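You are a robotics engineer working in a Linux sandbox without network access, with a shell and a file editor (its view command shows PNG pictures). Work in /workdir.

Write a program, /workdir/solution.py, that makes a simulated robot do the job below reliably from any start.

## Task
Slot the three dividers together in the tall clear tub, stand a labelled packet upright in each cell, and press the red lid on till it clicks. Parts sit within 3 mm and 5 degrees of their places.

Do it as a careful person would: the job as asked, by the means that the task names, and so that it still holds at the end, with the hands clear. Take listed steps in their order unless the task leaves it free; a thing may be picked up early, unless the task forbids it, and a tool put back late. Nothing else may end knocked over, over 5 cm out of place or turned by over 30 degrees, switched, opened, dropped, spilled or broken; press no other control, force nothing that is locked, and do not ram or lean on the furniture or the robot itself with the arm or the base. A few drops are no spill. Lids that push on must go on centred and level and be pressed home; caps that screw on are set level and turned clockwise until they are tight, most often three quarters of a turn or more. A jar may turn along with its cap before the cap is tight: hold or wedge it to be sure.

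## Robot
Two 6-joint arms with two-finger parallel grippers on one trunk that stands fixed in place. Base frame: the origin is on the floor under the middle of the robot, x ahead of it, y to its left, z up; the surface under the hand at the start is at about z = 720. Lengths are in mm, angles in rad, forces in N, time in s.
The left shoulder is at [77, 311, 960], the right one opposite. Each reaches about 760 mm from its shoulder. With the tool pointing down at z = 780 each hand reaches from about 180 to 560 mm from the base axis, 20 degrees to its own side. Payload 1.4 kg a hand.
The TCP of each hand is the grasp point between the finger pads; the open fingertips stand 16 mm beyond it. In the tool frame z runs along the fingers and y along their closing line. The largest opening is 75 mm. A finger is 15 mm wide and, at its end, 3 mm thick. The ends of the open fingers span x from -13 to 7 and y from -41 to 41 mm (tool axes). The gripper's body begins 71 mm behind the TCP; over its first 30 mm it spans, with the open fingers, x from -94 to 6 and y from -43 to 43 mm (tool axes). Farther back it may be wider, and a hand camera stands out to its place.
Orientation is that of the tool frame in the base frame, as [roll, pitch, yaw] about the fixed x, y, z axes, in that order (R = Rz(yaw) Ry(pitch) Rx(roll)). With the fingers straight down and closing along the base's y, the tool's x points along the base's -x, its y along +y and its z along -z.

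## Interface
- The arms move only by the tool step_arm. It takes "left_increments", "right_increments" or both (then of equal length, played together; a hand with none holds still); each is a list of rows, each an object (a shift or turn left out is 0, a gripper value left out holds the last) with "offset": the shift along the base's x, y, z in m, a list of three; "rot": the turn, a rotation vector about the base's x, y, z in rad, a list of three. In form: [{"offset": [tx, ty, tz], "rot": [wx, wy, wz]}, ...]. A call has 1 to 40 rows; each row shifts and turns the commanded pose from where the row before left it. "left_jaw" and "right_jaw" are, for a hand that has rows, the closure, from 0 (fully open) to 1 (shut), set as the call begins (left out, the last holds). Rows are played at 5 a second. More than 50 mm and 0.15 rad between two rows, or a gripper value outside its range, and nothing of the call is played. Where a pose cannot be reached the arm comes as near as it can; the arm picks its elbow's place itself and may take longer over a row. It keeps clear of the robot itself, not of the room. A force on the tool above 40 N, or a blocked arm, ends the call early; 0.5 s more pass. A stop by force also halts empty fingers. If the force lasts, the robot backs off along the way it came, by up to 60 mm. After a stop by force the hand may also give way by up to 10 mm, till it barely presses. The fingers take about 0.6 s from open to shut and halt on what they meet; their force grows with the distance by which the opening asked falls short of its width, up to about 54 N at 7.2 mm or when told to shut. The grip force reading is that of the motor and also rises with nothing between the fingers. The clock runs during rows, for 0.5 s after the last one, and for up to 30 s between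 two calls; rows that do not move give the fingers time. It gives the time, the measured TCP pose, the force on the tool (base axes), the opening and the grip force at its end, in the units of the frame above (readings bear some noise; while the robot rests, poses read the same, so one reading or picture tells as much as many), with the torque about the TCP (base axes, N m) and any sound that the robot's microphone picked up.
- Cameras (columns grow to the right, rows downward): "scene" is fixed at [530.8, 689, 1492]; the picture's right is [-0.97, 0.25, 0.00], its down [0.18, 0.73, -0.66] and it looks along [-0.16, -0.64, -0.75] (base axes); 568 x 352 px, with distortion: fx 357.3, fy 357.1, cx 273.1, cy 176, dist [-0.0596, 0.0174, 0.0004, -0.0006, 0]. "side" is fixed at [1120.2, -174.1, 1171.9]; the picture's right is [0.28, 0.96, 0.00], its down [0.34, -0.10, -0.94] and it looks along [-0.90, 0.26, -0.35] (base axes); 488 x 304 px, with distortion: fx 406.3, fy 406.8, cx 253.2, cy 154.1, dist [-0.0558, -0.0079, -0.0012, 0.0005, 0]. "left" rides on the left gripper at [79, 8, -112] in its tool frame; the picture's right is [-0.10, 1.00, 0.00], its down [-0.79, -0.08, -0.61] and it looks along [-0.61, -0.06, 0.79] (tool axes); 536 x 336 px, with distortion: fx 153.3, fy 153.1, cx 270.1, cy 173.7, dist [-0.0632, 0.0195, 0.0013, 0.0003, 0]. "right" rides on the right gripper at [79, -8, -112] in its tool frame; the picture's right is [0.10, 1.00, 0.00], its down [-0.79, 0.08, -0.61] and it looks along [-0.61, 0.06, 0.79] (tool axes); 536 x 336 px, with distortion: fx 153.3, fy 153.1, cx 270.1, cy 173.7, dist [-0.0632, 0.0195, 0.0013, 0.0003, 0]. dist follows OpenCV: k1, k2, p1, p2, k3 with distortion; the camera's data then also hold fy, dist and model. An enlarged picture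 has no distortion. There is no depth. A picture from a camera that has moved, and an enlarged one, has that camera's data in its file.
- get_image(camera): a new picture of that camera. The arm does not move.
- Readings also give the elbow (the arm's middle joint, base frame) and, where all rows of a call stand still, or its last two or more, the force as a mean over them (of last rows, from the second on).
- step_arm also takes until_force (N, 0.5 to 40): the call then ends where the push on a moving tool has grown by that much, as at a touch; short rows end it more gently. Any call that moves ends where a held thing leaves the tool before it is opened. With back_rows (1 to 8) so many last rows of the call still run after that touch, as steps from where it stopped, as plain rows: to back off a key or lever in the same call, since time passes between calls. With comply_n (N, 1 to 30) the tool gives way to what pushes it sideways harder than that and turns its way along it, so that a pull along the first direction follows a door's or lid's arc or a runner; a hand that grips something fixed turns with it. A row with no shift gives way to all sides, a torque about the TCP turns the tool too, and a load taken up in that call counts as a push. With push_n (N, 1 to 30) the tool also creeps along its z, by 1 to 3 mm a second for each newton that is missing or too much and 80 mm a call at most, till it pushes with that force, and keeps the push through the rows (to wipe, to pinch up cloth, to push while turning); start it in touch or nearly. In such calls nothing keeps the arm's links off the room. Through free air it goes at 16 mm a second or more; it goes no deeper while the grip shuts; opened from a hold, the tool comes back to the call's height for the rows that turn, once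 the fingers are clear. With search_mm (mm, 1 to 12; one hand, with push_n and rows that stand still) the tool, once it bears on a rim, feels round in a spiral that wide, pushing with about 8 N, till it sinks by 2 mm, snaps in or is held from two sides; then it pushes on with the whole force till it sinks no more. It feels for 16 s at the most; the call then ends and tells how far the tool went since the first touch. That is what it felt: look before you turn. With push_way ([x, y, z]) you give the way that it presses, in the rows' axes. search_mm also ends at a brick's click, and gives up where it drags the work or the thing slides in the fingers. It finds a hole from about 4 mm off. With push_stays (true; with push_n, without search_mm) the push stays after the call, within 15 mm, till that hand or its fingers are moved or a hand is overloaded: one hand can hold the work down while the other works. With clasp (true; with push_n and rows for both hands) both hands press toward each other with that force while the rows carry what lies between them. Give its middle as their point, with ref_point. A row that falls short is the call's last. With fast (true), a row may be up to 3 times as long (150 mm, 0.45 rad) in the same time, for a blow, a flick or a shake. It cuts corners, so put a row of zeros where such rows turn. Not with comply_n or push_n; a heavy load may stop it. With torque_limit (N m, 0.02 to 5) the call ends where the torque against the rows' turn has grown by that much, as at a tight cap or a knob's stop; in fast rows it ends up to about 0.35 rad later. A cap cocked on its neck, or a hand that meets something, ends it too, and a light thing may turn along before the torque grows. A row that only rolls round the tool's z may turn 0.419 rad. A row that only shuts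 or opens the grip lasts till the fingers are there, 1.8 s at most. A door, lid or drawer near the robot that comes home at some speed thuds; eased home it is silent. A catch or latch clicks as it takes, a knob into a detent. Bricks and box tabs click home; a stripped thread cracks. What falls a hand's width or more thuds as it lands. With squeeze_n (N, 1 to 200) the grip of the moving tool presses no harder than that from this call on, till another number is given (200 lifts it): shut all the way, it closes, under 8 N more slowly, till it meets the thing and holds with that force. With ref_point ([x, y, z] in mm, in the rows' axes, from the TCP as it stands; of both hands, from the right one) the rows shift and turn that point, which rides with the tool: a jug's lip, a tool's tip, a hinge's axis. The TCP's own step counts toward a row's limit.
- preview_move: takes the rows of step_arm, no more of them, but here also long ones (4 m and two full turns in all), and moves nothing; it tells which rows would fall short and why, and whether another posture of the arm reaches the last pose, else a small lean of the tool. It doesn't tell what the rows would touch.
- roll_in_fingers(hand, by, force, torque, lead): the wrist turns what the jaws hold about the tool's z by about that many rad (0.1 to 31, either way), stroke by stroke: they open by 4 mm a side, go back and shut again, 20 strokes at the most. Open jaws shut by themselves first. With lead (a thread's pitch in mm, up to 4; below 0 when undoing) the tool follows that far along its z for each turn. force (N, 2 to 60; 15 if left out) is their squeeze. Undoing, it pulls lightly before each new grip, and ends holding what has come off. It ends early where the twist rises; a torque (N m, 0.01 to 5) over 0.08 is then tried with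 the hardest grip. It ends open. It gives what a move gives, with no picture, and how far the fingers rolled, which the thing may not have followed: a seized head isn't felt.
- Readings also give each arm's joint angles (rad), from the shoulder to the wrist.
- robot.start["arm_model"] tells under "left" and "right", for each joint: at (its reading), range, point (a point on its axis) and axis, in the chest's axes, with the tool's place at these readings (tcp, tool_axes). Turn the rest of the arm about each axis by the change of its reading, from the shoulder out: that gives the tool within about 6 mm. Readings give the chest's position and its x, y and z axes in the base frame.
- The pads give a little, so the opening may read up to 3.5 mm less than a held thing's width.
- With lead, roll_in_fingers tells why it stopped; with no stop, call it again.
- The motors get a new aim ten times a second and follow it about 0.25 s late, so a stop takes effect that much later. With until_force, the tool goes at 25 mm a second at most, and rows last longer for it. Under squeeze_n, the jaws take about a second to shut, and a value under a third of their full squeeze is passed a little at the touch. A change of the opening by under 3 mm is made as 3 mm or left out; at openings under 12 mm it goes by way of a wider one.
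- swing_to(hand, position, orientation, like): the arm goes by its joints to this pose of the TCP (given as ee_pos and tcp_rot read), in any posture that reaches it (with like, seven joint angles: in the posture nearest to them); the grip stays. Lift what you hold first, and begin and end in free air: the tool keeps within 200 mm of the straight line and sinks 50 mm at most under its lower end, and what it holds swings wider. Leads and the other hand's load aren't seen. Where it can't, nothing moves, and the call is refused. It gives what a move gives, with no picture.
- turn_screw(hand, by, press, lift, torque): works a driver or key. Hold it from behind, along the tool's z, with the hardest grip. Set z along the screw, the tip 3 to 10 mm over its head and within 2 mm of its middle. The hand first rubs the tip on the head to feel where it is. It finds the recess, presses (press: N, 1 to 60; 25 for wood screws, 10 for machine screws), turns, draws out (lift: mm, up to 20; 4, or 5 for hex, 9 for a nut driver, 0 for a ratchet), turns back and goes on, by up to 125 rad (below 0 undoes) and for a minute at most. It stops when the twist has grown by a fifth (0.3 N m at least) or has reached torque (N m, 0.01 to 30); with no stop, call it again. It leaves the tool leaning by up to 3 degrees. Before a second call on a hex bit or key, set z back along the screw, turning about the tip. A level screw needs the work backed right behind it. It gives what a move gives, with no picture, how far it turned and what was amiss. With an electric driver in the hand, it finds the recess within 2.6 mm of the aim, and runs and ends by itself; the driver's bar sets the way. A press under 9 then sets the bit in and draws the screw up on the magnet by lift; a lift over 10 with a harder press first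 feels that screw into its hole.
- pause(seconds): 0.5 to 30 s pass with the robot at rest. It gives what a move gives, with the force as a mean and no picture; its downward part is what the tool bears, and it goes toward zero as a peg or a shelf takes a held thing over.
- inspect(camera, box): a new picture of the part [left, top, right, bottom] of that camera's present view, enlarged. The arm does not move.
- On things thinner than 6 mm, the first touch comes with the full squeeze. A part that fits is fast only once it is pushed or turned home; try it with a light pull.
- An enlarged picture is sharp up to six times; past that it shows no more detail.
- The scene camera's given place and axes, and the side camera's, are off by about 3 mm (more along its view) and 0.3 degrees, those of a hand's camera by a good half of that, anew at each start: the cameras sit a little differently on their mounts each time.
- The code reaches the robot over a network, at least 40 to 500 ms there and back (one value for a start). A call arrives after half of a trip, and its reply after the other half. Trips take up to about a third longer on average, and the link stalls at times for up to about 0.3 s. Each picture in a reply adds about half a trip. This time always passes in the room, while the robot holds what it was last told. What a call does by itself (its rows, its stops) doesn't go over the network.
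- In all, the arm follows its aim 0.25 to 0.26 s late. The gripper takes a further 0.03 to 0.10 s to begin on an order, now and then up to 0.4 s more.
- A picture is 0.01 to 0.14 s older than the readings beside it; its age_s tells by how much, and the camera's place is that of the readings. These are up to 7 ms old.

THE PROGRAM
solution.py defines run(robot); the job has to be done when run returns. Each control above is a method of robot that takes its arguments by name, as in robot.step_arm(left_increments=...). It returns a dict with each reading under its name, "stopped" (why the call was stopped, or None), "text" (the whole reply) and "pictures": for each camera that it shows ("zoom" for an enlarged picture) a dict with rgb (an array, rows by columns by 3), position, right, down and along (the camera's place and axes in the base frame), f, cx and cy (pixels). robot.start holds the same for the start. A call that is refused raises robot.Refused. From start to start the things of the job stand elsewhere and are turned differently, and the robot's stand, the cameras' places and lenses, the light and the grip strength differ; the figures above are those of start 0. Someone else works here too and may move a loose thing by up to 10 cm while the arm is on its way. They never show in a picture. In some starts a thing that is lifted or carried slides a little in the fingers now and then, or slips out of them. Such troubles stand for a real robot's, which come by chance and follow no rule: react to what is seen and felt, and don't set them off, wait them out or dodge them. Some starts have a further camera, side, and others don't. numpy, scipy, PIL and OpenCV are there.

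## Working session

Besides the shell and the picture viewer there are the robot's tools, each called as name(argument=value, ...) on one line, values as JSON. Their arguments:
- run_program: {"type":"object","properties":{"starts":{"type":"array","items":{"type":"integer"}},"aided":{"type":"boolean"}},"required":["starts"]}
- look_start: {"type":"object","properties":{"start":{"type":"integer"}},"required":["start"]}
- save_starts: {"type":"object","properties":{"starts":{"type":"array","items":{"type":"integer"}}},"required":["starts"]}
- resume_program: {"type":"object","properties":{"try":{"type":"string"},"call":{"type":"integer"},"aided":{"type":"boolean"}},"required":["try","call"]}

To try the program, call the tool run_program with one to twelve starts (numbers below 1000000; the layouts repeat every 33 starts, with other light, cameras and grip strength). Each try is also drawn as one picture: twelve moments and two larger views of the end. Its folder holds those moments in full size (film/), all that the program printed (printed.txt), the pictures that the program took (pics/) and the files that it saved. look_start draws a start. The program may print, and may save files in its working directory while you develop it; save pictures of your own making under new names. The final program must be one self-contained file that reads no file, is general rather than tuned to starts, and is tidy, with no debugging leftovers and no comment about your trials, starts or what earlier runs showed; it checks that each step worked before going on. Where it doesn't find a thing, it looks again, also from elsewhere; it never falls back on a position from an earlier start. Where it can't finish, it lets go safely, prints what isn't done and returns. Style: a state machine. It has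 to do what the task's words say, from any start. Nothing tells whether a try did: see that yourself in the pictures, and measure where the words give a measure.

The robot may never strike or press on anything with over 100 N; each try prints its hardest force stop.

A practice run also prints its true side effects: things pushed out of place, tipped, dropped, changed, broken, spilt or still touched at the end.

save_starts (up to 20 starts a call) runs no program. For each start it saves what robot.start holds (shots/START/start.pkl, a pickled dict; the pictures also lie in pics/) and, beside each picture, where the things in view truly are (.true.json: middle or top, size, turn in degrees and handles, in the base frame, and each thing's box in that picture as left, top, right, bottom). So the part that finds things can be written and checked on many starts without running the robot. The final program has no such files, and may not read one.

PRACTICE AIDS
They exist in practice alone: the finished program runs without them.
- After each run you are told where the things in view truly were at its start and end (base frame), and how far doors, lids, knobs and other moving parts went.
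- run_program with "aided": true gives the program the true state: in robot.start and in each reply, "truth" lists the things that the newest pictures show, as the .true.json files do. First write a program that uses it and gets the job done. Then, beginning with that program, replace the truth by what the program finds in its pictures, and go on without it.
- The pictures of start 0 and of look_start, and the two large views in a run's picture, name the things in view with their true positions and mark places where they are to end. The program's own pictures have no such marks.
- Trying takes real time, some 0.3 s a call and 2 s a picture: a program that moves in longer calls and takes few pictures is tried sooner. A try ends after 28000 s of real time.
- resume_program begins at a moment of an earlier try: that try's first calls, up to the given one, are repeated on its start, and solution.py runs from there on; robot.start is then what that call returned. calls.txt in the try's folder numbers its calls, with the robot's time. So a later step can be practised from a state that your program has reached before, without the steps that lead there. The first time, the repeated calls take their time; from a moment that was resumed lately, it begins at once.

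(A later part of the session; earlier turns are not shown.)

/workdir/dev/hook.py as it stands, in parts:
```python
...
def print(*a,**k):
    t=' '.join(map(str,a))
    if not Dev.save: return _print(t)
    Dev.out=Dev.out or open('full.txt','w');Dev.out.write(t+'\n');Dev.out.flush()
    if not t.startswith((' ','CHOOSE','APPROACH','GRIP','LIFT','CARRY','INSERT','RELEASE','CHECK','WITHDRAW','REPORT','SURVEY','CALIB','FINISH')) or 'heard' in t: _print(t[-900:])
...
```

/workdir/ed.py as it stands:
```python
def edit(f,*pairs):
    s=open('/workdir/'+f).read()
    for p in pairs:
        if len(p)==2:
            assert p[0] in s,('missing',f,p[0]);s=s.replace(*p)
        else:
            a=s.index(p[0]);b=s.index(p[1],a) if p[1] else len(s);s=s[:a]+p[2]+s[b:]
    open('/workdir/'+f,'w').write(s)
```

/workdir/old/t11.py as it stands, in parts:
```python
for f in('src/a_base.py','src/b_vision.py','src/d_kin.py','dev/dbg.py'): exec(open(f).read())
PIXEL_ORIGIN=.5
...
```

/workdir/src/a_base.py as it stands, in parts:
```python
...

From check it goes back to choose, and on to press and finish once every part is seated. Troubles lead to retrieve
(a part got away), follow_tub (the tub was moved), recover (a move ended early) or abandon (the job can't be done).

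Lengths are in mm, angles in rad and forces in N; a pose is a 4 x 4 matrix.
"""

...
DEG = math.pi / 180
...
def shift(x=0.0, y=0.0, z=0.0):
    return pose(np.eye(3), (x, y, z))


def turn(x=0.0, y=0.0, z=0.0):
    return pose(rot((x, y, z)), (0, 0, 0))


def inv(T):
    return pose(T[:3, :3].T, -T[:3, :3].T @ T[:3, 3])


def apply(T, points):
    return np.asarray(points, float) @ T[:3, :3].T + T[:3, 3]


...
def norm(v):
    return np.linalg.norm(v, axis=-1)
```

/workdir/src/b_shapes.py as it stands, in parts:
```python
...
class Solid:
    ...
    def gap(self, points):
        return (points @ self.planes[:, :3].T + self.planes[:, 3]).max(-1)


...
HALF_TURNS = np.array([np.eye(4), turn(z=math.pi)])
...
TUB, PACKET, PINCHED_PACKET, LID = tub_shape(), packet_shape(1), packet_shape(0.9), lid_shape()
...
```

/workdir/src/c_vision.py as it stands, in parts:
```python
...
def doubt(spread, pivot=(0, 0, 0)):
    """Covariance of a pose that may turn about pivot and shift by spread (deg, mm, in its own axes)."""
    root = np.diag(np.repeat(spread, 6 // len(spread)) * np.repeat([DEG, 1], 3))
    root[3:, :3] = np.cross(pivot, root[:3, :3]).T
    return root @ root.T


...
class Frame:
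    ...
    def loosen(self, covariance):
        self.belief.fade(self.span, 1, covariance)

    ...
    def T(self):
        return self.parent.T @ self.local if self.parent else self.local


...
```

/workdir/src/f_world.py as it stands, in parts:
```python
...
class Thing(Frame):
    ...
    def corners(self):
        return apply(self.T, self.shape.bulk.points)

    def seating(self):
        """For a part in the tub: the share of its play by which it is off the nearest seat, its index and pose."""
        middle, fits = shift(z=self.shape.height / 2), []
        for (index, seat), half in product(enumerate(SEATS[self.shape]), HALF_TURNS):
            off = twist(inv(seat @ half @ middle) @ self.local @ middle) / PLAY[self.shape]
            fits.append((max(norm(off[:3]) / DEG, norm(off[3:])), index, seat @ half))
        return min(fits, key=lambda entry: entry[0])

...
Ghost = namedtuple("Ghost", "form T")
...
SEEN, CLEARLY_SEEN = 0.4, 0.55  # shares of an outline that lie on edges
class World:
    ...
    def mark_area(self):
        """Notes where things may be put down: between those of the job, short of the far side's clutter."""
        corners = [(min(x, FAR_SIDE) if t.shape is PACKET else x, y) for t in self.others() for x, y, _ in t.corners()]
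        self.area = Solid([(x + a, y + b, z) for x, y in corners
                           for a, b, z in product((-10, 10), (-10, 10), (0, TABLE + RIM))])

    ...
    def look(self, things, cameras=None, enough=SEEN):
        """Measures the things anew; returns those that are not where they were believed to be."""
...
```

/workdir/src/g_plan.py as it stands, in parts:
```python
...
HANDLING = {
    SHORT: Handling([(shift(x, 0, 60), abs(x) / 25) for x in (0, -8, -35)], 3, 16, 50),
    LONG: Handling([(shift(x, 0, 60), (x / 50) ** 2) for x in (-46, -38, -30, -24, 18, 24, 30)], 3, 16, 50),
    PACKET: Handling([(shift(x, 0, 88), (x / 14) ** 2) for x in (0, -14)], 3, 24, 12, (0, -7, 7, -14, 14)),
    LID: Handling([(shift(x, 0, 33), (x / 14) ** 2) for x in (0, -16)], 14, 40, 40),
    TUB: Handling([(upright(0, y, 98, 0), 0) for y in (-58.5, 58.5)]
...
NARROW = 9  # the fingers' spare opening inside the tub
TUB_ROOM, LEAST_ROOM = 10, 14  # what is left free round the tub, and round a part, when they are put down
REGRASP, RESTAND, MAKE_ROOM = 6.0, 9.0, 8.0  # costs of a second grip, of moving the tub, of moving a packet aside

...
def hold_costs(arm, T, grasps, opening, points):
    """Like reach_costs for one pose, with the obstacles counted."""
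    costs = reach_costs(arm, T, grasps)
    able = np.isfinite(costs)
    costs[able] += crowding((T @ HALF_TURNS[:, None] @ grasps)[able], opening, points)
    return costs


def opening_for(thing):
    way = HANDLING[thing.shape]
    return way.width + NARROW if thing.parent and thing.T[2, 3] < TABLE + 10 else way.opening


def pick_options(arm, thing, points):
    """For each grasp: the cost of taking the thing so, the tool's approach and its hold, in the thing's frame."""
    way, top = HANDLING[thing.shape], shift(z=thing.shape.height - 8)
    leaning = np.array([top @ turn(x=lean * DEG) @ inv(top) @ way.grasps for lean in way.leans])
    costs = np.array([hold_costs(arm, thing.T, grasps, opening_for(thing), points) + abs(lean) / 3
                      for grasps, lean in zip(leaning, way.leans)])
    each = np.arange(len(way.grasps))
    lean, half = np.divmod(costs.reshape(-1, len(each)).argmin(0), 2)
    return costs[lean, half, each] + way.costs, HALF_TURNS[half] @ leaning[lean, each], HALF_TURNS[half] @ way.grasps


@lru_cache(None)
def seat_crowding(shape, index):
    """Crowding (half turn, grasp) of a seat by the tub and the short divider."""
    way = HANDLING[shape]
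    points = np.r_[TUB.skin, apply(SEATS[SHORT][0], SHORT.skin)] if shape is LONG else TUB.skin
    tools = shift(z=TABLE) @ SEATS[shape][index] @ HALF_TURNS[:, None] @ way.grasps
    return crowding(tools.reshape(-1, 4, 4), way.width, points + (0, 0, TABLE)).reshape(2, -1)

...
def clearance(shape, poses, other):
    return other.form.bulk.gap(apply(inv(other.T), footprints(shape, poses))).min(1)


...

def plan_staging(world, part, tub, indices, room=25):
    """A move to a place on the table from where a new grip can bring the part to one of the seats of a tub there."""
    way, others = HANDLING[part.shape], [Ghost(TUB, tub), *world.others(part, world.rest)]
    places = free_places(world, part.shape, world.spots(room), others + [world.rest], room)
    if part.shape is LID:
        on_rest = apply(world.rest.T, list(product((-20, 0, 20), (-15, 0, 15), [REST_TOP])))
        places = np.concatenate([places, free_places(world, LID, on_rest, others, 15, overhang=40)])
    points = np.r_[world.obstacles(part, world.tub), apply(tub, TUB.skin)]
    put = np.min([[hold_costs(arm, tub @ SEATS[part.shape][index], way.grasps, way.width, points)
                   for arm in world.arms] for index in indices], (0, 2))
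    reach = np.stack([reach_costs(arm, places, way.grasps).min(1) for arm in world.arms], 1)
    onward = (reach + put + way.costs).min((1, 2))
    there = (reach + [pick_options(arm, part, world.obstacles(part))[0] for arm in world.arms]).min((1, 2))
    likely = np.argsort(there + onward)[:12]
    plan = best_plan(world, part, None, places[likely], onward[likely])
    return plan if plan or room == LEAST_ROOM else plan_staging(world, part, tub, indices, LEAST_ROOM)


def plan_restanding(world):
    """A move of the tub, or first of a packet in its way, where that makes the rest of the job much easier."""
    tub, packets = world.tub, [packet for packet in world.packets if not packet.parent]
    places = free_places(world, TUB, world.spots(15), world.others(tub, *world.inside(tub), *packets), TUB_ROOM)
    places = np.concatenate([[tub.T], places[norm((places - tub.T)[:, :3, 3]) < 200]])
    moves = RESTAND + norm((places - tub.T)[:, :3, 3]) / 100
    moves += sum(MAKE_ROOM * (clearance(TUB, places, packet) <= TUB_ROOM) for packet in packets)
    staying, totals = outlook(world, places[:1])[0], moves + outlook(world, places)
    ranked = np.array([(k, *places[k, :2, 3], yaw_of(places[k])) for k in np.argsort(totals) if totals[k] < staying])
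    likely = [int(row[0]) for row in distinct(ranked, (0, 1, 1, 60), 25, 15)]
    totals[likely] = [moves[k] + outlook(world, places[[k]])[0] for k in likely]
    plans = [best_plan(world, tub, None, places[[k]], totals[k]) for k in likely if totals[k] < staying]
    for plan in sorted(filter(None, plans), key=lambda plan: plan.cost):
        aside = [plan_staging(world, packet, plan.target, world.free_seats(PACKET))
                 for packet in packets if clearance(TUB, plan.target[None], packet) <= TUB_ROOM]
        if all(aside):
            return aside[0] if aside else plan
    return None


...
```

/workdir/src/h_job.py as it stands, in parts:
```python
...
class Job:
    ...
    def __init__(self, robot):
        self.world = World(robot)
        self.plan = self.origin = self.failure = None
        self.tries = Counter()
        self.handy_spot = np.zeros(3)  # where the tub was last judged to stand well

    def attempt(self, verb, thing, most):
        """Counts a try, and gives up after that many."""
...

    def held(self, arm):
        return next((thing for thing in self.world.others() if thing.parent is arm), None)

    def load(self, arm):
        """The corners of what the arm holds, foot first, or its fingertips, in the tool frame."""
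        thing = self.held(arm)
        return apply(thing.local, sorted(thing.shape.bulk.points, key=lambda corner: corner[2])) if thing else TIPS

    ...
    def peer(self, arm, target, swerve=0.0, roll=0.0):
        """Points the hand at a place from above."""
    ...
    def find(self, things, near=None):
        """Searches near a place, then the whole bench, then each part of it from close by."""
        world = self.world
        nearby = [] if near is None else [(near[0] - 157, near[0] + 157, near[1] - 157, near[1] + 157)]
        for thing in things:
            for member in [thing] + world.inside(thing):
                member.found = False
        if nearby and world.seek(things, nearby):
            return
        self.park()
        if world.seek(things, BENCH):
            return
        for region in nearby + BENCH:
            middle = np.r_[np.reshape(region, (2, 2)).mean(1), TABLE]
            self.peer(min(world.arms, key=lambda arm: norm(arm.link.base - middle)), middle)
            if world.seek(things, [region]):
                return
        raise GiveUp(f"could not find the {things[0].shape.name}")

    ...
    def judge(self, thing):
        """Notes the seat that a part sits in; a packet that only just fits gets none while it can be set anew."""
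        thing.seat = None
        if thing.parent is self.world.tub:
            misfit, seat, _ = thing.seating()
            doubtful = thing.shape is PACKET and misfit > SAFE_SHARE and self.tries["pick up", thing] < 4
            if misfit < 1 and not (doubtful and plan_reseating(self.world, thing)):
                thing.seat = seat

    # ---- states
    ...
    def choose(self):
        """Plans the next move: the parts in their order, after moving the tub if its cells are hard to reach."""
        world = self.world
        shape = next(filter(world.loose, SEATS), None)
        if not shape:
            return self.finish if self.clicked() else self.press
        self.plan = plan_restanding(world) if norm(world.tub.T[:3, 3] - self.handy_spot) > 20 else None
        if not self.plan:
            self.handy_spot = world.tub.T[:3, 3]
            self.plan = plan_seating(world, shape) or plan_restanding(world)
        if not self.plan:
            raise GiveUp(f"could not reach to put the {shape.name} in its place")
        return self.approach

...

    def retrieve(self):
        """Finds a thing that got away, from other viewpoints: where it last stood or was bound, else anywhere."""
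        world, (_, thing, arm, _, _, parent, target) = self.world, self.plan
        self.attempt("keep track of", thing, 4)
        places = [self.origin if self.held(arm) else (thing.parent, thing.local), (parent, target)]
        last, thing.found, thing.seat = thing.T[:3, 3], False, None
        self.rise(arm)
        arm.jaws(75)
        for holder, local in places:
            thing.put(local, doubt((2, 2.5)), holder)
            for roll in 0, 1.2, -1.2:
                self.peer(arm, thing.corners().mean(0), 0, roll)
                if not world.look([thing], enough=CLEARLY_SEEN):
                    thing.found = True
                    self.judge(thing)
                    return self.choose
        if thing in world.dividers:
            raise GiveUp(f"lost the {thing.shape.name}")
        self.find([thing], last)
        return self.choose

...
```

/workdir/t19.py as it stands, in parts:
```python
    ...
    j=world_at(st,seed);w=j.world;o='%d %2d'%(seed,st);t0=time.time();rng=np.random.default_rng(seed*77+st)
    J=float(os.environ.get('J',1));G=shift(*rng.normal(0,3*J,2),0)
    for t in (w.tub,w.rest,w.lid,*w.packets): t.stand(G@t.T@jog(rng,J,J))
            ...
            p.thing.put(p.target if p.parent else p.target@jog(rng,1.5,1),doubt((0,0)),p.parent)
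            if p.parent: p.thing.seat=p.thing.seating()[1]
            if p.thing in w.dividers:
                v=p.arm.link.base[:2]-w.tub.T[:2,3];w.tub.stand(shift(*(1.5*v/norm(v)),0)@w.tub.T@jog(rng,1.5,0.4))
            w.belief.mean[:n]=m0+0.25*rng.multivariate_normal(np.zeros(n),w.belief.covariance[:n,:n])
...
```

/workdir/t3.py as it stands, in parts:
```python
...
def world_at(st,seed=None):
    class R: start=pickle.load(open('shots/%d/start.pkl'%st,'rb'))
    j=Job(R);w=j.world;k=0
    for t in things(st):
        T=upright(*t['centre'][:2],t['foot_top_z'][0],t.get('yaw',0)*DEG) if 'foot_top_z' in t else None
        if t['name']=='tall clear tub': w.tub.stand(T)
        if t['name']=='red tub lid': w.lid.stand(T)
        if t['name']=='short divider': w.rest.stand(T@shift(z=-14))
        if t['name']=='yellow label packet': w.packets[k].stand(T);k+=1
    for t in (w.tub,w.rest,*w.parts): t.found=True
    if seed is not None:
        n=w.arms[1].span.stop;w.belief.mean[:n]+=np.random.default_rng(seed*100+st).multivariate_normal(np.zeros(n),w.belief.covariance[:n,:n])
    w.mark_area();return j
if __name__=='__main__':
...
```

```bash
cd /workdir && awk '/^CHOOSE c51/,/^INSERT c5[3-9]/' runs/037_start210/full.txt | cut -c1-230 | head -40; python3 - <<'EOF'
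import pickle,numpy as np
L=pickle.load(open('runs/037_start210/log.pkl','rb'))
for n in range(512,540):
    nm,k,r=L[n]
    tub=[(t['centre'],t.get('yaw')) for t in r.get('truth') or [] if t['name']=='tall clear tub']
    if nm=='step_arm':
        s='right' if 'right_increments' in k else 'left';rows=k[s+'_increments']
        print(n,s,len(rows),{a:b for a,b in k.items() if 'incr' not in a},r[s+'_ee_pos'],r[s+'_tcp_rot'],r[s+'_wrist_force'],r[s+'_finger_gap'],r.get('heard'),tub)
    else: print(n,k['camera'],tub)
EOF
```

```text
CHOOSE c514 856s
APPROACH c514 856s packet left cost 11.0 at [436. -31.] grasp [14. -0. 88.] tilt 45 to [-36.   0.   4.]
  look 111 c523 0.3s tub 0.82 (s0.80/202 r0.79/136 l0.86/142) err [-2.1  0.1 -0.1] yaw -0.3 tilt 0.0/0
  look 112 c526 0.3s packet 0.62 (s0.45/25 r0.75/18 l0.59/47) err [-1.1  0.3  0.6] yaw 0.8 tilt 0.2/0
  look 113 c530 0.3s packet 0.56 (s0.46/25 r0.77/18 l0.46/43) err [-1.2  0.2  0.6] yaw 0.5 tilt 0.2/0
GRIP c530 880s
       settle 2.2 -1.0 -> 0.7 0.8 in 1
       settle 1.8 0.3 -> 0.7 0.6 in 1
LIFT c534 890s
  look 114 c538 0.3s packet 0.74 (s0.81/27 r0.76/18 l0.56/35) err [-2.4 -0.7  0.6] yaw 0.2 tilt 14.1/14
       misfit [-12.1   9.  -71.2 102.5  56.9 105.7] gap 2.0 F [-0.2, 0.3, -3.0] slid [-0.1 -0.9  0.3 -4.5  0.1 -1.2]
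CARRY c538 895s
  look 115 c542 1.4s packet 0.74 (s0.82/22 r0.75/15 l0.51/23) err [-1.7 -0.   0.3] yaw 0.4 tilt 0.6/1 | tub 0.77 (s0.63/164 r0.84/180 l0.83/113) err [-1.7 -0.5 -0.2] yaw -0.1 tilt 0.0/0
       misfit [ -0.3  -0.5 -14.5  44.3  11.7 104.2] gap 2.0 F [-6.2, 5.2, -2.9] slid [-0.3 -0.8  0.3 -3.3  0.2 -0.5]
CARRY c542 905s
  look 116 c546 0.6s packet 0.73 (s0.82/20 r0.66/13 l0.53/23) err [-1.9 -0.4  0.3] yaw 0.3 tilt 0.9/1 | tub 0.80 (s0.67/159 r0.85/187 l0.85/102) err [-1.7 -0.5 -0.2] yaw -0.1 tilt 0.0/0
       misfit [-0.7 -0.6 -0.5  2.1 -1.5 99.1] gap 2.0 F [-8.0, 4.9, -2.4] slid [-0.4 -0.8  0.2 -3.6  0.2 -0.5]
INSERT c546 913s
512 scene [([525.0, 32.0, 770.0], 0.0)]
513 right [([525.0, 32.0, 770.0], 0.0)]
514 left [([525.0, 32.0, 770.0], 0.0)]
515 right 40 {} [384.1, -344.4, 1011.4] [-3.13, 0.346, -2.295] [5.0, 0.3, 1.9] 74.8 None [([525.0, 32.0, 770.0], 0.0)]
516 right 16 {} [289.9, -362.6, 1022.5] [-3.077, 0.497, -2.023] [4.4, 0.0, 2.6] 74.8 None [([525.0, 32.0, 770.0], 0.0)]
517 right 1 {} [290.2, -362.6, 1022.3] [-3.077, 0.497, -2.021] [1.3, -0.6, 0.5] 74.8 None [([525.0, 32.0, 770.0], 0.0)]
518 left 3 {'left_jaw': 0.6799999999999999, 'squeeze_n': 30} [293.0, 368.4, 1024.2] [3.073, 0.529, 2.066] [0.9, 0.4, 0.0] 25.3 None [([525.0, 32.0, 770.0], 0.0)]
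519 left 40 {} [423.2, -28.2, 866.9] [2.758, 0.801, 1.595] [0.7, 0.4, 2.3] 25.3 None [([525.0, 32.0, 770.0], 0.0)]
520 left 2 {} [424.2, -29.3, 867.8] [2.752, 0.808, 1.597] [0.4, 1.3, 1.8] 25.3 None [([525.0, 32.0, 770.0], 0.0)]
521 scene [([525.0, 32.0, 770.0], 0.0)]
522 right [([525.0, 32.0, 770.0], 0.0)]
523 left [([525.0, 32.0, 770.0], 0.0)]
524 scene [([525.0, 32.0, 770.0], 0.0)]
525 right [([525.0, 32.0, 770.0], 0.0)]
526 left [([525.0, 32.0, 770.0], 0.0)]
527 left 5 {} [424.3, -26.9, 850.7] [2.765, 0.803, 1.623] [-0.2, 0.0, 2.3] 25.3 None [([525.0, 32.0, 770.0], 0.0)]
528 scene [([525.0, 32.0, 770.0], 0.0)]
529 right [([525.0, 32.0, 770.0], 0.0)]
530 left [([525.0, 32.0, 770.0], 0.0)]
531 left 4 {} [424.9, -28.1, 852.6] [2.761, 0.81, 1.618] [-0.9, 1.0, 0.0] 25.3 None [([525.0, 32.0, 770.0], 0.0)]
532 left 11 {} [423.2, -28.2, 821.7] [2.764, 0.813, 1.618] [0.0, -0.5, 3.3] 25.3 None [([525.0, 32.0, 770.0], 0.0)]
533 left 4 {} [424.0, -29.1, 822.3] [2.756, 0.817, 1.611] [-2.1, 0.9, 3.3] 25.2 None [([525.0, 32.0, 770.0], 0.0)]
534 left 7 {'left_jaw': 1.0, 'squeeze_n': 12} [424.9, -31.9, 824.1] [2.751, 0.832, 1.6] [-1.9, 1.5, 1.9] 2.0 None [([564.0, 48.0, 770.0], 14.0)]
535 left 14 {} [428.2, -27.2, 933.5] [2.742, 0.834, 1.593] [-0.2, 0.3, -3.0] 2.0 None [([564.0, 48.0, 770.0], 14.0)]
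536 scene [([564.0, 48.0, 770.0], 14.0)]
537 right [([564.0, 48.0, 770.0], 14.0)]
538 left [([564.0, 48.0, 770.0], 14.0)]
539 left 25 {} [545.2, 28.5, 929.1] [-3.079, 0.829, -3.11] [-6.2, 5.2, -2.9] 2.0 None [([564.0, 48.0, 770.0], 14.0)]
```

```bash
cd /workdir && pkill -f t19.py; wc -l mc1.txt mc2.txt; grep FAIL mc1.txt mc2.txt; python3 - <<'EOF'
from ed import edit
edit('src/g_plan.py',
('TUB_ROOM, LEAST_ROOM = 10, 14  # what is left free round the tub, and round a part, when they are put down\n',
 'TUB_ROOM, FINGER_ROOM = 10, 20  # left free round the tub when it is put down, and between it and a packet\nAMPLE_ROOM, LEAST_ROOM = 25, 14  # left free round a part that is put down\n'),
('def pick_options','@lru_cache(None)\ndef seat_crowding','''def pick_options(arm, thing, points):
    """For each grasp: the cost of taking the thing so, the tool's approach and its hold, in the thing's frame.

    Leaning fingers swing the thing into line as they shut, so its foot needs room for that.
    """
    way, top = HANDLING[thing.shape], shift(z=thing.shape.height - 8)
    ground = apply(inv(thing.T), points) * (1, 1, 0) + (0, 0, 5)
    swings = {lean: top @ turn(x=lean * DEG) @ inv(top) for lean in way.leans}
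    leans = [lean for lean, T in swings.items() if not lean or thing.shape.bulk.gap(apply(inv(T), ground)).min() > 3]
    leaning = np.array([swings[lean] @ way.grasps for lean in leans])
    costs = np.array([hold_costs(arm, thing.T, grasps, opening_for(thing), points) + abs(lean) / 3
                      for grasps, lean in zip(leaning, leans)])
    each = np.arange(len(way.grasps))
    lean, half = np.divmod(costs.reshape(-1, len(each)).argmin(0), 2)
    return costs[lean, half, each] + way.costs, HALF_TURNS[half] @ leaning[lean, each], HALF_TURNS[half] @ way.grasps


'''),
('indices, room=25):','indices, room=AMPLE_ROOM):'),
('''others + [world.rest], room)
''','''others + [world.rest], room)
    places = places[clearance(part.shape, places, Ghost(TUB, tub)) > AMPLE_ROOM]
'''),
('(clearance(TUB, places, packet) <= TUB_ROOM)','(clearance(TUB, places, packet) < FINGER_ROOM)'),
('clearance(TUB, plan.target[None], packet) <= TUB_ROOM]','clearance(TUB, plan.target[None], packet) < FINGER_ROOM]'))
edit('src/h_job.py',
('''        self.handy_spot = np.zeros(3)  # where the tub was last judged to stand well
''','''        self.handy_spot = np.zeros(3)  # where the tub was last judged to stand well
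        self.judged_at = {}  # the tub's corners when each part in it was last judged
'''),
('''    def held(self, arm):
''','''    def nearest_arm(self, place):
        return min(self.world.arms, key=lambda arm: norm(arm.link.base - place))

    def held(self, arm):
'''),
('self.peer(min(world.arms, key=lambda arm: norm(arm.link.base - middle)), middle)','self.peer(self.nearest_arm(middle), middle)'),
('''                thing.seat = seat
''','''                thing.seat, self.judged_at[thing] = seat, self.world.tub.corners()

    def shaken(self):
        """The seated packets that the tub has moved with since they were judged."""
        return [packet for packet in self.world.packets
                if packet.seat is not None and norm(self.judged_at[packet] - self.world.tub.corners()).max() > 3]
'''),
('''        self.plan = plan_restanding(world) if norm(world.tub.T[:3, 3] - self.handy_spot) > 20 else None
''','''        if self.shaken() and not world.lid.parent:
            return self.review
        self.plan = plan_restanding(world) if norm(world.tub.T[:3, 3] - self.handy_spot) > 8 else None
'''),
('''    def retrieve(self):
''','''    def review(self):
        """Measures shaken packets anew from several viewpoints; those that have slid count as loose again."""
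        world, packets = self.world, self.shaken()
        middle = apply(world.tub.T, (0, 0, 60))
        for packet in packets:
            packet.loosen(doubt((0, 0, 2, 3, 2.5, 0)))
        for roll in 0, 1.2, -1.2:
            self.peer(self.nearest_arm(middle), middle, 0, roll)
            for packet in packets:
                world.look([packet, world.tub], enough=CLEARLY_SEEN)
        for packet in packets:
            self.judge(packet)
        return self.choose

    def retrieve(self):
'''))
edit('src/a_base.py',('From check it goes back','Lengths are in','''From check it goes back to choose, and on to press and finish once every part is seated. Troubles lead to retrieve
(a part got away), follow_tub (the tub was moved), review (its packets may have slid), recover (a move ended early)
or abandon (the job can't be done).

'''))
edit('t19.py',('p.thing.seat=p.thing.seating()[1]','p.thing.seat=p.thing.seating()[1]\n            j.shaken=lambda:[]'),('1.5*v/norm(v)','DR*v/norm(v)'),('J=float(','DR=rng.uniform(0.5,4);J=float('))
edit('t3.py',('w.mark_area();return j','w.mark_area();j.shaken=lambda:[];return j'))
EOF
./build.sh; grep -n "^CHOOSE" runs/037_start210/full.txt | tail -3; grep -n "^CHOOSE" runs/032_start103/full.txt | tail -3;  grep -n "^CHOOSE" runs/032_start111/full.txt | tail -4; grep -n "^CHOOSE" runs/032_start31/full.txt | tail -3; ls var; 
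(python3 t19.py 10 14 > mc1.txt 2>&1 &) ; (python3 t19.py 20 40 12 30 27 31 26 14 > mc2.txt 2>&1 &); sleep 100; cat mc1.txt mc2.txt
```

```text
  121 mc1.txt
   73 mc2.txt
  194 total
1802 solution.py
380:CHOOSE c570 950s
412:CHOOSE c613 1009s
422:CHOOSE c627 1032s
600:CHOOSE c806 1282s
632:CHOOSE c854 1343s
643:CHOOSE c868 1368s
702:CHOOSE c947 1625s
736:CHOOSE c991 1696s
770:CHOOSE c1033 1747s
781:CHOOSE c1047 1769s
580:CHOOSE c765 1387s
612:CHOOSE c806 1454s
623:CHOOSE c823 1489s
a.py
b.py
base.py
c.py
d.py
drop.py
fault.py
res.py
reseat.py
tight.py
10  0 Shl3 Lol1 Lol1 Par0 Par0 Par1 Par1 Par1 Par3 Lil1 7.6s
10  1 Shr0 Lor0 Lor0 Par0 Par0 Par0 Par0 Par0 Par0 Lir1 9.8s
10  2 Shr1 Lor0 Lol1 Par0 Par0 Par0 Par1 Par1 Par2 Lil1 6.4s
10  3 Shr0 Lor0 Lor0 Par0 Par0 Par0 Par0 Par1 Par1 Lil0 9.1s
10  4 Shr3 Lor1 Lol2 Par0 Par0 Par0 Par0 Par0 Par1 Lil3 7.6s
10  5 Shl0 Lol0 Lol0 Par0 Par0 Pal0 Par0 Par3 Par5 Lil0 4.6s
10  6 Shr0 Lor0 Lor2 Par1 Par1 Par1 Par1 Par3 Par3 Lil5 7.3s
10  7 Shr0 Lor0 Lor0 Par0 Par0 Par0 Par0 Par0 Par0 Lil2 7.0s
10  8 *Tur19 Shr1 Lor0 Lor1 Par0 Par0 Par0 Par1 Par1 Par3 Lil1 18.6s
20 12 *Pal0 *Pal0 *Tur15 Shl0 Lol0 Lol0 Par0 Pal0 Par0 Pal0 Par1 Pal1 Lil0 49.2s
20 30 *Par0 *Pal0 *Tur23 Shl0 Lol0 Lol1 Par0 Par0 Par0 Pal1 Par2 Par5 Lil0 45.2s
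```

```bash
cd /workdir; pgrep -af t19.py; wc -l mc1.txt mc2.txt; grep -c FAIL mc1.txt mc2.txt; grep -i -E "FAIL|Traceback|Error" mc1.txt mc2.txt | head -30; wc -l src/*.py
```

```text
  27 mc1.txt
  12 mc2.txt
  39 total
mc1.txt:0
mc2.txt:0
   80 src/a_base.py
  168 src/b_shapes.py
  301 src/c_vision.py
   86 src/d_kin.py
  195 src/e_arm.py
  201 src/f_world.py
  232 src/g_plan.py
  424 src/h_job.py
 1687 total
```

```bash
cd /workdir; cat src/a_base.py src/g_plan.py
```

```text
"""Slots three dividers together in the tub, stands a packet in each cell and presses the lid on till it clicks.

The parts are found and followed by fitting their outlines to enlarged pictures. One belief holds the poses of all
things, cameras and arms, so every look also corrects the arms' readings. The job itself is a state machine (Job):

    survey -> calibrate -> choose -> approach -> grip -> lift -> carry -> insert -> release -> withdraw -> check

From check it goes back to choose, and on to press and finish once every part is seated. Troubles lead to retrieve
(a part got away), follow_tub (the tub was moved), review (its packets may have slid), recover (a move ended early)
or abandon (the job can't be done).

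Lengths are in mm, angles in rad and forces in N; a pose is a 4 x 4 matrix.
"""

import math
from collections import Counter, namedtuple
from functools import lru_cache
from itertools import product

import cv2
import numpy as np
from scipy.linalg import block_diag
from scipy.optimize import linear_sum_assignment
from scipy.spatial import ConvexHull
from scipy.spatial.transform import Rotation

# ---------------------------------------------------------------- rigid motions

DEG = math.pi / 180


def rot(vector):
    return cv2.Rodrigues(np.array(vector, float))[0]


def rotvec(R):
    return Rotation.from_matrix(R).as_rotvec()


def pose(R, p):
    T = np.eye(4)
    T[:3, :3], T[:3, 3] = R, p
    return T


def shift(x=0.0, y=0.0, z=0.0):
    return pose(np.eye(3), (x, y, z))


def turn(x=0.0, y=0.0, z=0.0):
    return pose(rot((x, y, z)), (0, 0, 0))


def inv(T):
    return pose(T[:3, :3].T, -T[:3, :3].T @ T[:3, 3])


def apply(T, points):
    return np.asarray(points, float) @ T[:3, :3].T + T[:3, 3]


def twist(T):
    """A pose as six numbers: rotation vector, then shift."""
    return np.r_[rotvec(T[:3, :3]), T[:3, 3]]


def untwist(x):
    return pose(rot(x[:3]), x[3:])


def yaw_of(T):
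    return math.atan2(T[1, 0], T[0, 0])


def upright(x, y, z, yaw):
    return shift(x, y, z) @ turn(z=yaw)


def norm(v):
    return np.linalg.norm(v, axis=-1)


# ---------------------------------------------------------------- which hand takes what, and how

class Handling:
    """The ways to hold a shape: tool poses in its frame with their costs, the opening and the squeeze."""

    def __init__(self, pinches, width, opening, squeeze, leans=(0,)):
        tilts = np.arange(-20, 51, 5)
        self.grasps = np.array([at @ turn(y=-tilt * DEG) @ DOWN for at, _ in pinches for tilt in tilts])
        self.costs = np.array([cost + ((tilt - 12) / 25) ** 2 + (max(0, tilt - 30) / 12) ** 2
                               for _, cost in pinches for tilt in tilts])
        self.width, self.opening, self.squeeze, self.leans = width, opening, squeeze, leans


HANDLING = {
    SHORT: Handling([(shift(x, 0, 60), abs(x) / 25) for x in (0, -8, -35)], 3, 16, 50),
    LONG: Handling([(shift(x, 0, 60), (x / 50) ** 2) for x in (-46, -38, -30, -24, 18, 24, 30)], 3, 16, 50),
    PACKET: Handling([(shift(x, 0, 88), (x / 14) ** 2) for x in (0, -14)], 3, 24, 12, (0, -7, 7, -14, 14)),
    LID: Handling([(shift(x, 0, 33), (x / 14) ** 2) for x in (0, -16)], 14, 40, 40),
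    TUB: Handling([(upright(0, y, 98, 0), 0) for y in (-58.5, 58.5)]
                  + [(upright(71.5, 0, 98, yaw), 0.5) for yaw in (-math.pi / 2, math.pi / 2)], 3, 22, 50)}
PRESSING = Handling([(upright(0, 0, 27, k * math.pi / 4), abs(k) / 2) for k in (0, -1, 1)], 0, 56, 0)
CARRY = TABLE + RIM + 10  # the height of a carried thing's foot
NARROW = 9  # the fingers' spare opening inside the tub
TUB_ROOM, FINGER_ROOM = 10, 20  # left free round the tub when it is put down, and between it and a packet
AMPLE_ROOM, LEAST_ROOM = 25, 14  # left free round a part that is put down
REGRASP, RESTAND, MAKE_ROOM = 6.0, 9.0, 8.0  # costs of a second grip, of moving the tub, of moving a packet aside

Plan = namedtuple("Plan", "cost thing arm approach grasp parent target")


def strain(arm, tools):
    """The cost of tool poses: it rises toward the arm's limits and is infinite beyond them."""
    room = arm.room(tools).min(-1) - 0.06
    return np.where(room > 0, 2 * (1 - room / 0.25).clip(0) ** 2, np.inf)


def crowding(tools, opening, points):
    """The cost of tool poses (n, 4, 4) for how near the hand comes to the points and the table."""
    solids, costs = gripper(opening), []
    corners = np.concatenate([solid.points for solid in solids])
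    for T in tools:
        near = apply(inv(T), points)
        near = near[(np.abs(near) < (115, 60, 210)).all(1)]
        room = min([solid.gap(near).min(initial=99) for solid in solids] + [apply(T, corners)[:, 2].min() - TABLE])
        costs.append(2 * max(0, 1 - (room - 2) / 7) ** 2 if room > 2 else np.inf)
    return np.array(costs)


def reach_costs(arm, poses, grasps):
    """Costs (..., half turn, grasp) of holding a thing at poses (..., 4, 4) and straight above them."""
    poses = poses[..., None, None, :, :]
    raised = poses.copy()
    raised[..., 2, 3] = np.maximum(poses[..., 2, 3] + 20, CARRY)
    holds = HALF_TURNS[:, None] @ grasps
    eased = strain(arm, arm.link.leaned(raised @ holds, raised[..., :3, 3], MOST_EASE))
    return np.maximum(strain(arm, poses @ holds), np.minimum(strain(arm, raised @ holds), eased + 2))


def hold_costs(arm, T, grasps, opening, points):
    """Like reach_costs for one pose, with the obstacles counted."""
    costs = reach_costs(arm, T, grasps)
    able = np.isfinite(costs)
    costs[able] += crowding((T @ HALF_TURNS[:, None] @ grasps)[able], opening, points)
    return costs


def opening_for(thing):
    way = HANDLING[thing.shape]
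    return way.width + NARROW if thing.parent and thing.T[2, 3] < TABLE + 10 else way.opening


def pick_options(arm, thing, points):
    """For each grasp: the cost of taking the thing so, the tool's approach and its hold, in the thing's frame.

    Leaning fingers swing the thing into line as they shut, so its foot needs room for that.
    """
    way, top = HANDLING[thing.shape], shift(z=thing.shape.height - 8)
    ground = apply(inv(thing.T), points) * (1, 1, 0) + (0, 0, 5)
    swings = {lean: top @ turn(x=lean * DEG) @ inv(top) for lean in way.leans}
    leans = [lean for lean, T in swings.items() if not lean or thing.shape.bulk.gap(apply(inv(T), ground)).min() > 3]
    leaning = np.array([swings[lean] @ way.grasps for lean in leans])
    costs = np.array([hold_costs(arm, thing.T, grasps, opening_for(thing), points) + abs(lean) / 3
                      for grasps, lean in zip(leaning, leans)])
    each = np.arange(len(way.grasps))
    lean, half = np.divmod(costs.reshape(-1, len(each)).argmin(0), 2)
    return costs[lean, half, each] + way.costs, HALF_TURNS[half] @ leaning[lean, each], HALF_TURNS[half] @ way.grasps


@lru_cache(None)
def seat_crowding(shape, index):
    """Crowding (half turn, grasp) of a seat by the tub and the short divider."""
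    way = HANDLING[shape]
    points = np.r_[TUB.skin, apply(SEATS[SHORT][0], SHORT.skin)] if shape is LONG else TUB.skin
    tools = shift(z=TABLE) @ SEATS[shape][index] @ HALF_TURNS[:, None] @ way.grasps
    return crowding(tools.reshape(-1, 4, 4), way.width, points + (0, 0, TABLE)).reshape(2, -1)


def seat_costs(arms, tubs, shape, index):
    """Costs (tub pose, arm, grasp) of holding a part in a seat."""
    return np.stack([(reach_costs(arm, tubs @ SEATS[shape][index], HANDLING[shape].grasps)
                      + seat_crowding(shape, index)).min(1) for arm in arms], 1)


def pairings(world, tubs, shape):
    """Costs (tub pose, free seat, loose part) of seating the parts in one go, and of doing it as best may be.

    Only a single pose of the tub counts as an obstacle to picking them up.
    """
    skin = apply(tubs[0], TUB.skin if len(tubs) == 1 else TUB.skin[:0])
    take = np.array([[pick_options(arm, part, np.r_[world.obstacles(part, world.tub), skin])[0] for arm in world.arms]
                     for part in world.loose(shape)])
    put = np.stack([seat_costs(world.arms, tubs, shape, index) for index in world.free_seats(shape)], 1)
    direct = (put[:, :, None] + take).min((3, 4))
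    twice = (put + HANDLING[shape].costs).min((2, 3))[:, :, None] + take.min((1, 2)) + REGRASP
    return direct, np.minimum(direct, twice if shape in (PACKET, LID) else 100).clip(None, 100)


def outlook(world, tubs):
    """For each pose of the tub, the cost of seating all loose parts."""
    return np.sum([[costs[linear_sum_assignment(costs)].sum() for costs in pairings(world, tubs, shape)[1]]
                   for shape in filter(world.loose, SEATS)], 0)


def footprints(shape, poses):
    span = np.linspace(-0.5, 0.5, 9)
    foot = np.array(list(product(span * shape.length, span * shape.width, [5])))
    return foot @ poses[:, :3, :3].transpose(0, 2, 1) + poses[:, None, :3, 3]


def clearance(shape, poses, other):
    return other.form.bulk.gap(apply(inv(other.T), footprints(shape, poses))).min(1)


def free_places(world, shape, spots, others, room, overhang=0):
    """Upright poses at the spots (x, y, z), within the working area, that leave that much room to the others."""
    poses = np.array([upright(*spot, k * math.pi / 12) for spot in spots for k in range(12)])
    poses = poses[world.area.gap(footprints(shape, poses)).max(1) < overhang]
    for other in others:
        poses = poses[clearance(shape, poses, other) > room]
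    return poses


def best_plan(world, thing, parent, targets, extras=0.0):
    """The cheapest way to bring the thing to one of the targets (poses on parent, with extra costs), or None."""
    best, way, points = None, HANDLING[thing.shape], world.obstacles(thing)
    for arm in world.arms:
        take, approaches, holds = pick_options(arm, thing, points)
        for target, extra in zip(targets, np.broadcast_to(extras, len(targets))):
            costs = take + hold_costs(arm, parent.T @ target if parent else target, holds, way.width, points) + extra
            half, k = np.unravel_index(costs.argmin(), costs.shape)
            if costs[half, k] < (best.cost if best else np.inf):
                best = Plan(costs[half, k], thing, arm, approaches[k], holds[k], parent, target @ HALF_TURNS[half])
    return best


def plan_staging(world, part, tub, indices, room=AMPLE_ROOM):
    """A move to a place on the table from where a new grip can bring the part to one of the seats of a tub there."""
    way, others = HANDLING[part.shape], [Ghost(TUB, tub), *world.others(part, world.rest)]
    places = free_places(world, part.shape, world.spots(room), others + [world.rest], room)
    places = places[clearance(part.shape, places, Ghost(TUB, tub)) > AMPLE_ROOM]
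    if part.shape is LID:
        on_rest = apply(world.rest.T, list(product((-20, 0, 20), (-15, 0, 15), [REST_TOP])))
        places = np.concatenate([places, free_places(world, LID, on_rest, others, 15, overhang=40)])
    points = np.r_[world.obstacles(part, world.tub), apply(tub, TUB.skin)]
    put = np.min([[hold_costs(arm, tub @ SEATS[part.shape][index], way.grasps, way.width, points)
                   for arm in world.arms] for index in indices], (0, 2))
    reach = np.stack([reach_costs(arm, places, way.grasps).min(1) for arm in world.arms], 1)
    onward = (reach + put + way.costs).min((1, 2))
    there = (reach + [pick_options(arm, part, world.obstacles(part))[0] for arm in world.arms]).min((1, 2))
    likely = np.argsort(there + onward)[:12]
    plan = best_plan(world, part, None, places[likely], onward[likely])
    return plan if plan or room == LEAST_ROOM else plan_staging(world, part, tub, indices, LEAST_ROOM)


def plan_restanding(world):
    """A move of the tub, or first of a packet in its way, where that makes the rest of the job much easier."""
    tub, packets = world.tub, [packet for packet in world.packets if not packet.parent]
    places = free_places(world, TUB, world.spots(15), world.others(tub, *world.inside(tub), *packets), TUB_ROOM)
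    places = np.concatenate([[tub.T], places[norm((places - tub.T)[:, :3, 3]) < 200]])
    moves = RESTAND + norm((places - tub.T)[:, :3, 3]) / 100
    moves += sum(MAKE_ROOM * (clearance(TUB, places, packet) < FINGER_ROOM) for packet in packets)
    staying, totals = outlook(world, places[:1])[0], moves + outlook(world, places)
    ranked = np.array([(k, *places[k, :2, 3], yaw_of(places[k])) for k in np.argsort(totals) if totals[k] < staying])
    likely = [int(row[0]) for row in distinct(ranked, (0, 1, 1, 60), 25, 15)]
    totals[likely] = [moves[k] + outlook(world, places[[k]])[0] for k in likely]
    plans = [best_plan(world, tub, None, places[[k]], totals[k]) for k in likely if totals[k] < staying]
    for plan in sorted(filter(None, plans), key=lambda plan: plan.cost):
        aside = [plan_staging(world, packet, plan.target, world.free_seats(PACKET))
                 for packet in packets if clearance(TUB, plan.target[None], packet) < FINGER_ROOM]
        if all(aside):
            return aside[0] if aside else plan
    return None


def plan_at_seat(world, part, way, costs):
    """The best hold on a part that is at its seat, by costs (arm, half turn, grasp), or None."""
    costs = costs + way.costs
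    side, half, k = np.unravel_index(costs.argmin(), costs.shape)
    grasp = HALF_TURNS[half] @ way.grasps[k]
    plan = Plan(costs.min(), part, world.arms[side], grasp, grasp, world.tub, part.seating()[2])
    return plan if np.isfinite(plan.cost) else None


def plan_reseating(world, part):
    """A new try for a part that sits badly. The hand must not lean sideways, which would wedge it in the tub."""
    way, seat, points = HANDLING[part.shape], world.tub.T @ part.seating()[2], world.obstacles(part)
    return plan_at_seat(world, part, way, [hold_costs(arm, seat, way.grasps, way.width, points) for arm in world.arms])


def plan_seating(world, shape):
    """The next move for the parts of a shape: one that sits badly, else by the best sharing of the seats."""
    for part in world.loose(shape):
        if part.parent is world.tub:
            return plan_reseating(world, part)
    (direct,), (costs,) = pairings(world, world.tub.T[None], shape)
    for i, k in sorted(zip(*linear_sum_assignment(costs)), key=lambda pair: costs[pair]):
        part, index = world.loose(shape)[k], world.free_seats(shape)[i]
        plans = [best_plan(world, part, world.tub, [SEATS[shape][index]])]
        if shape in (PACKET, LID) and (direct[i, k] > costs[i, k] or not plans[0]):
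            plans.insert(0, plan_staging(world, part, world.tub.T, [index]))
        if any(plans):
            return next(filter(None, plans))
    return None


def plan_pressing(world):
    """The hand, astride the lid's handle, that can press on the lid with the shortest lever, or None."""
    lid, way, points = world.lid, PRESSING, world.obstacles(*world.inside(world.tub))
    return plan_at_seat(world, lid, way, [hold_costs(arm, lid.T, way.grasps, way.opening, points)
                                          + norm(lid.T[:2, 3] - arm.link.base[:2]) / 50 for arm in world.arms])
```

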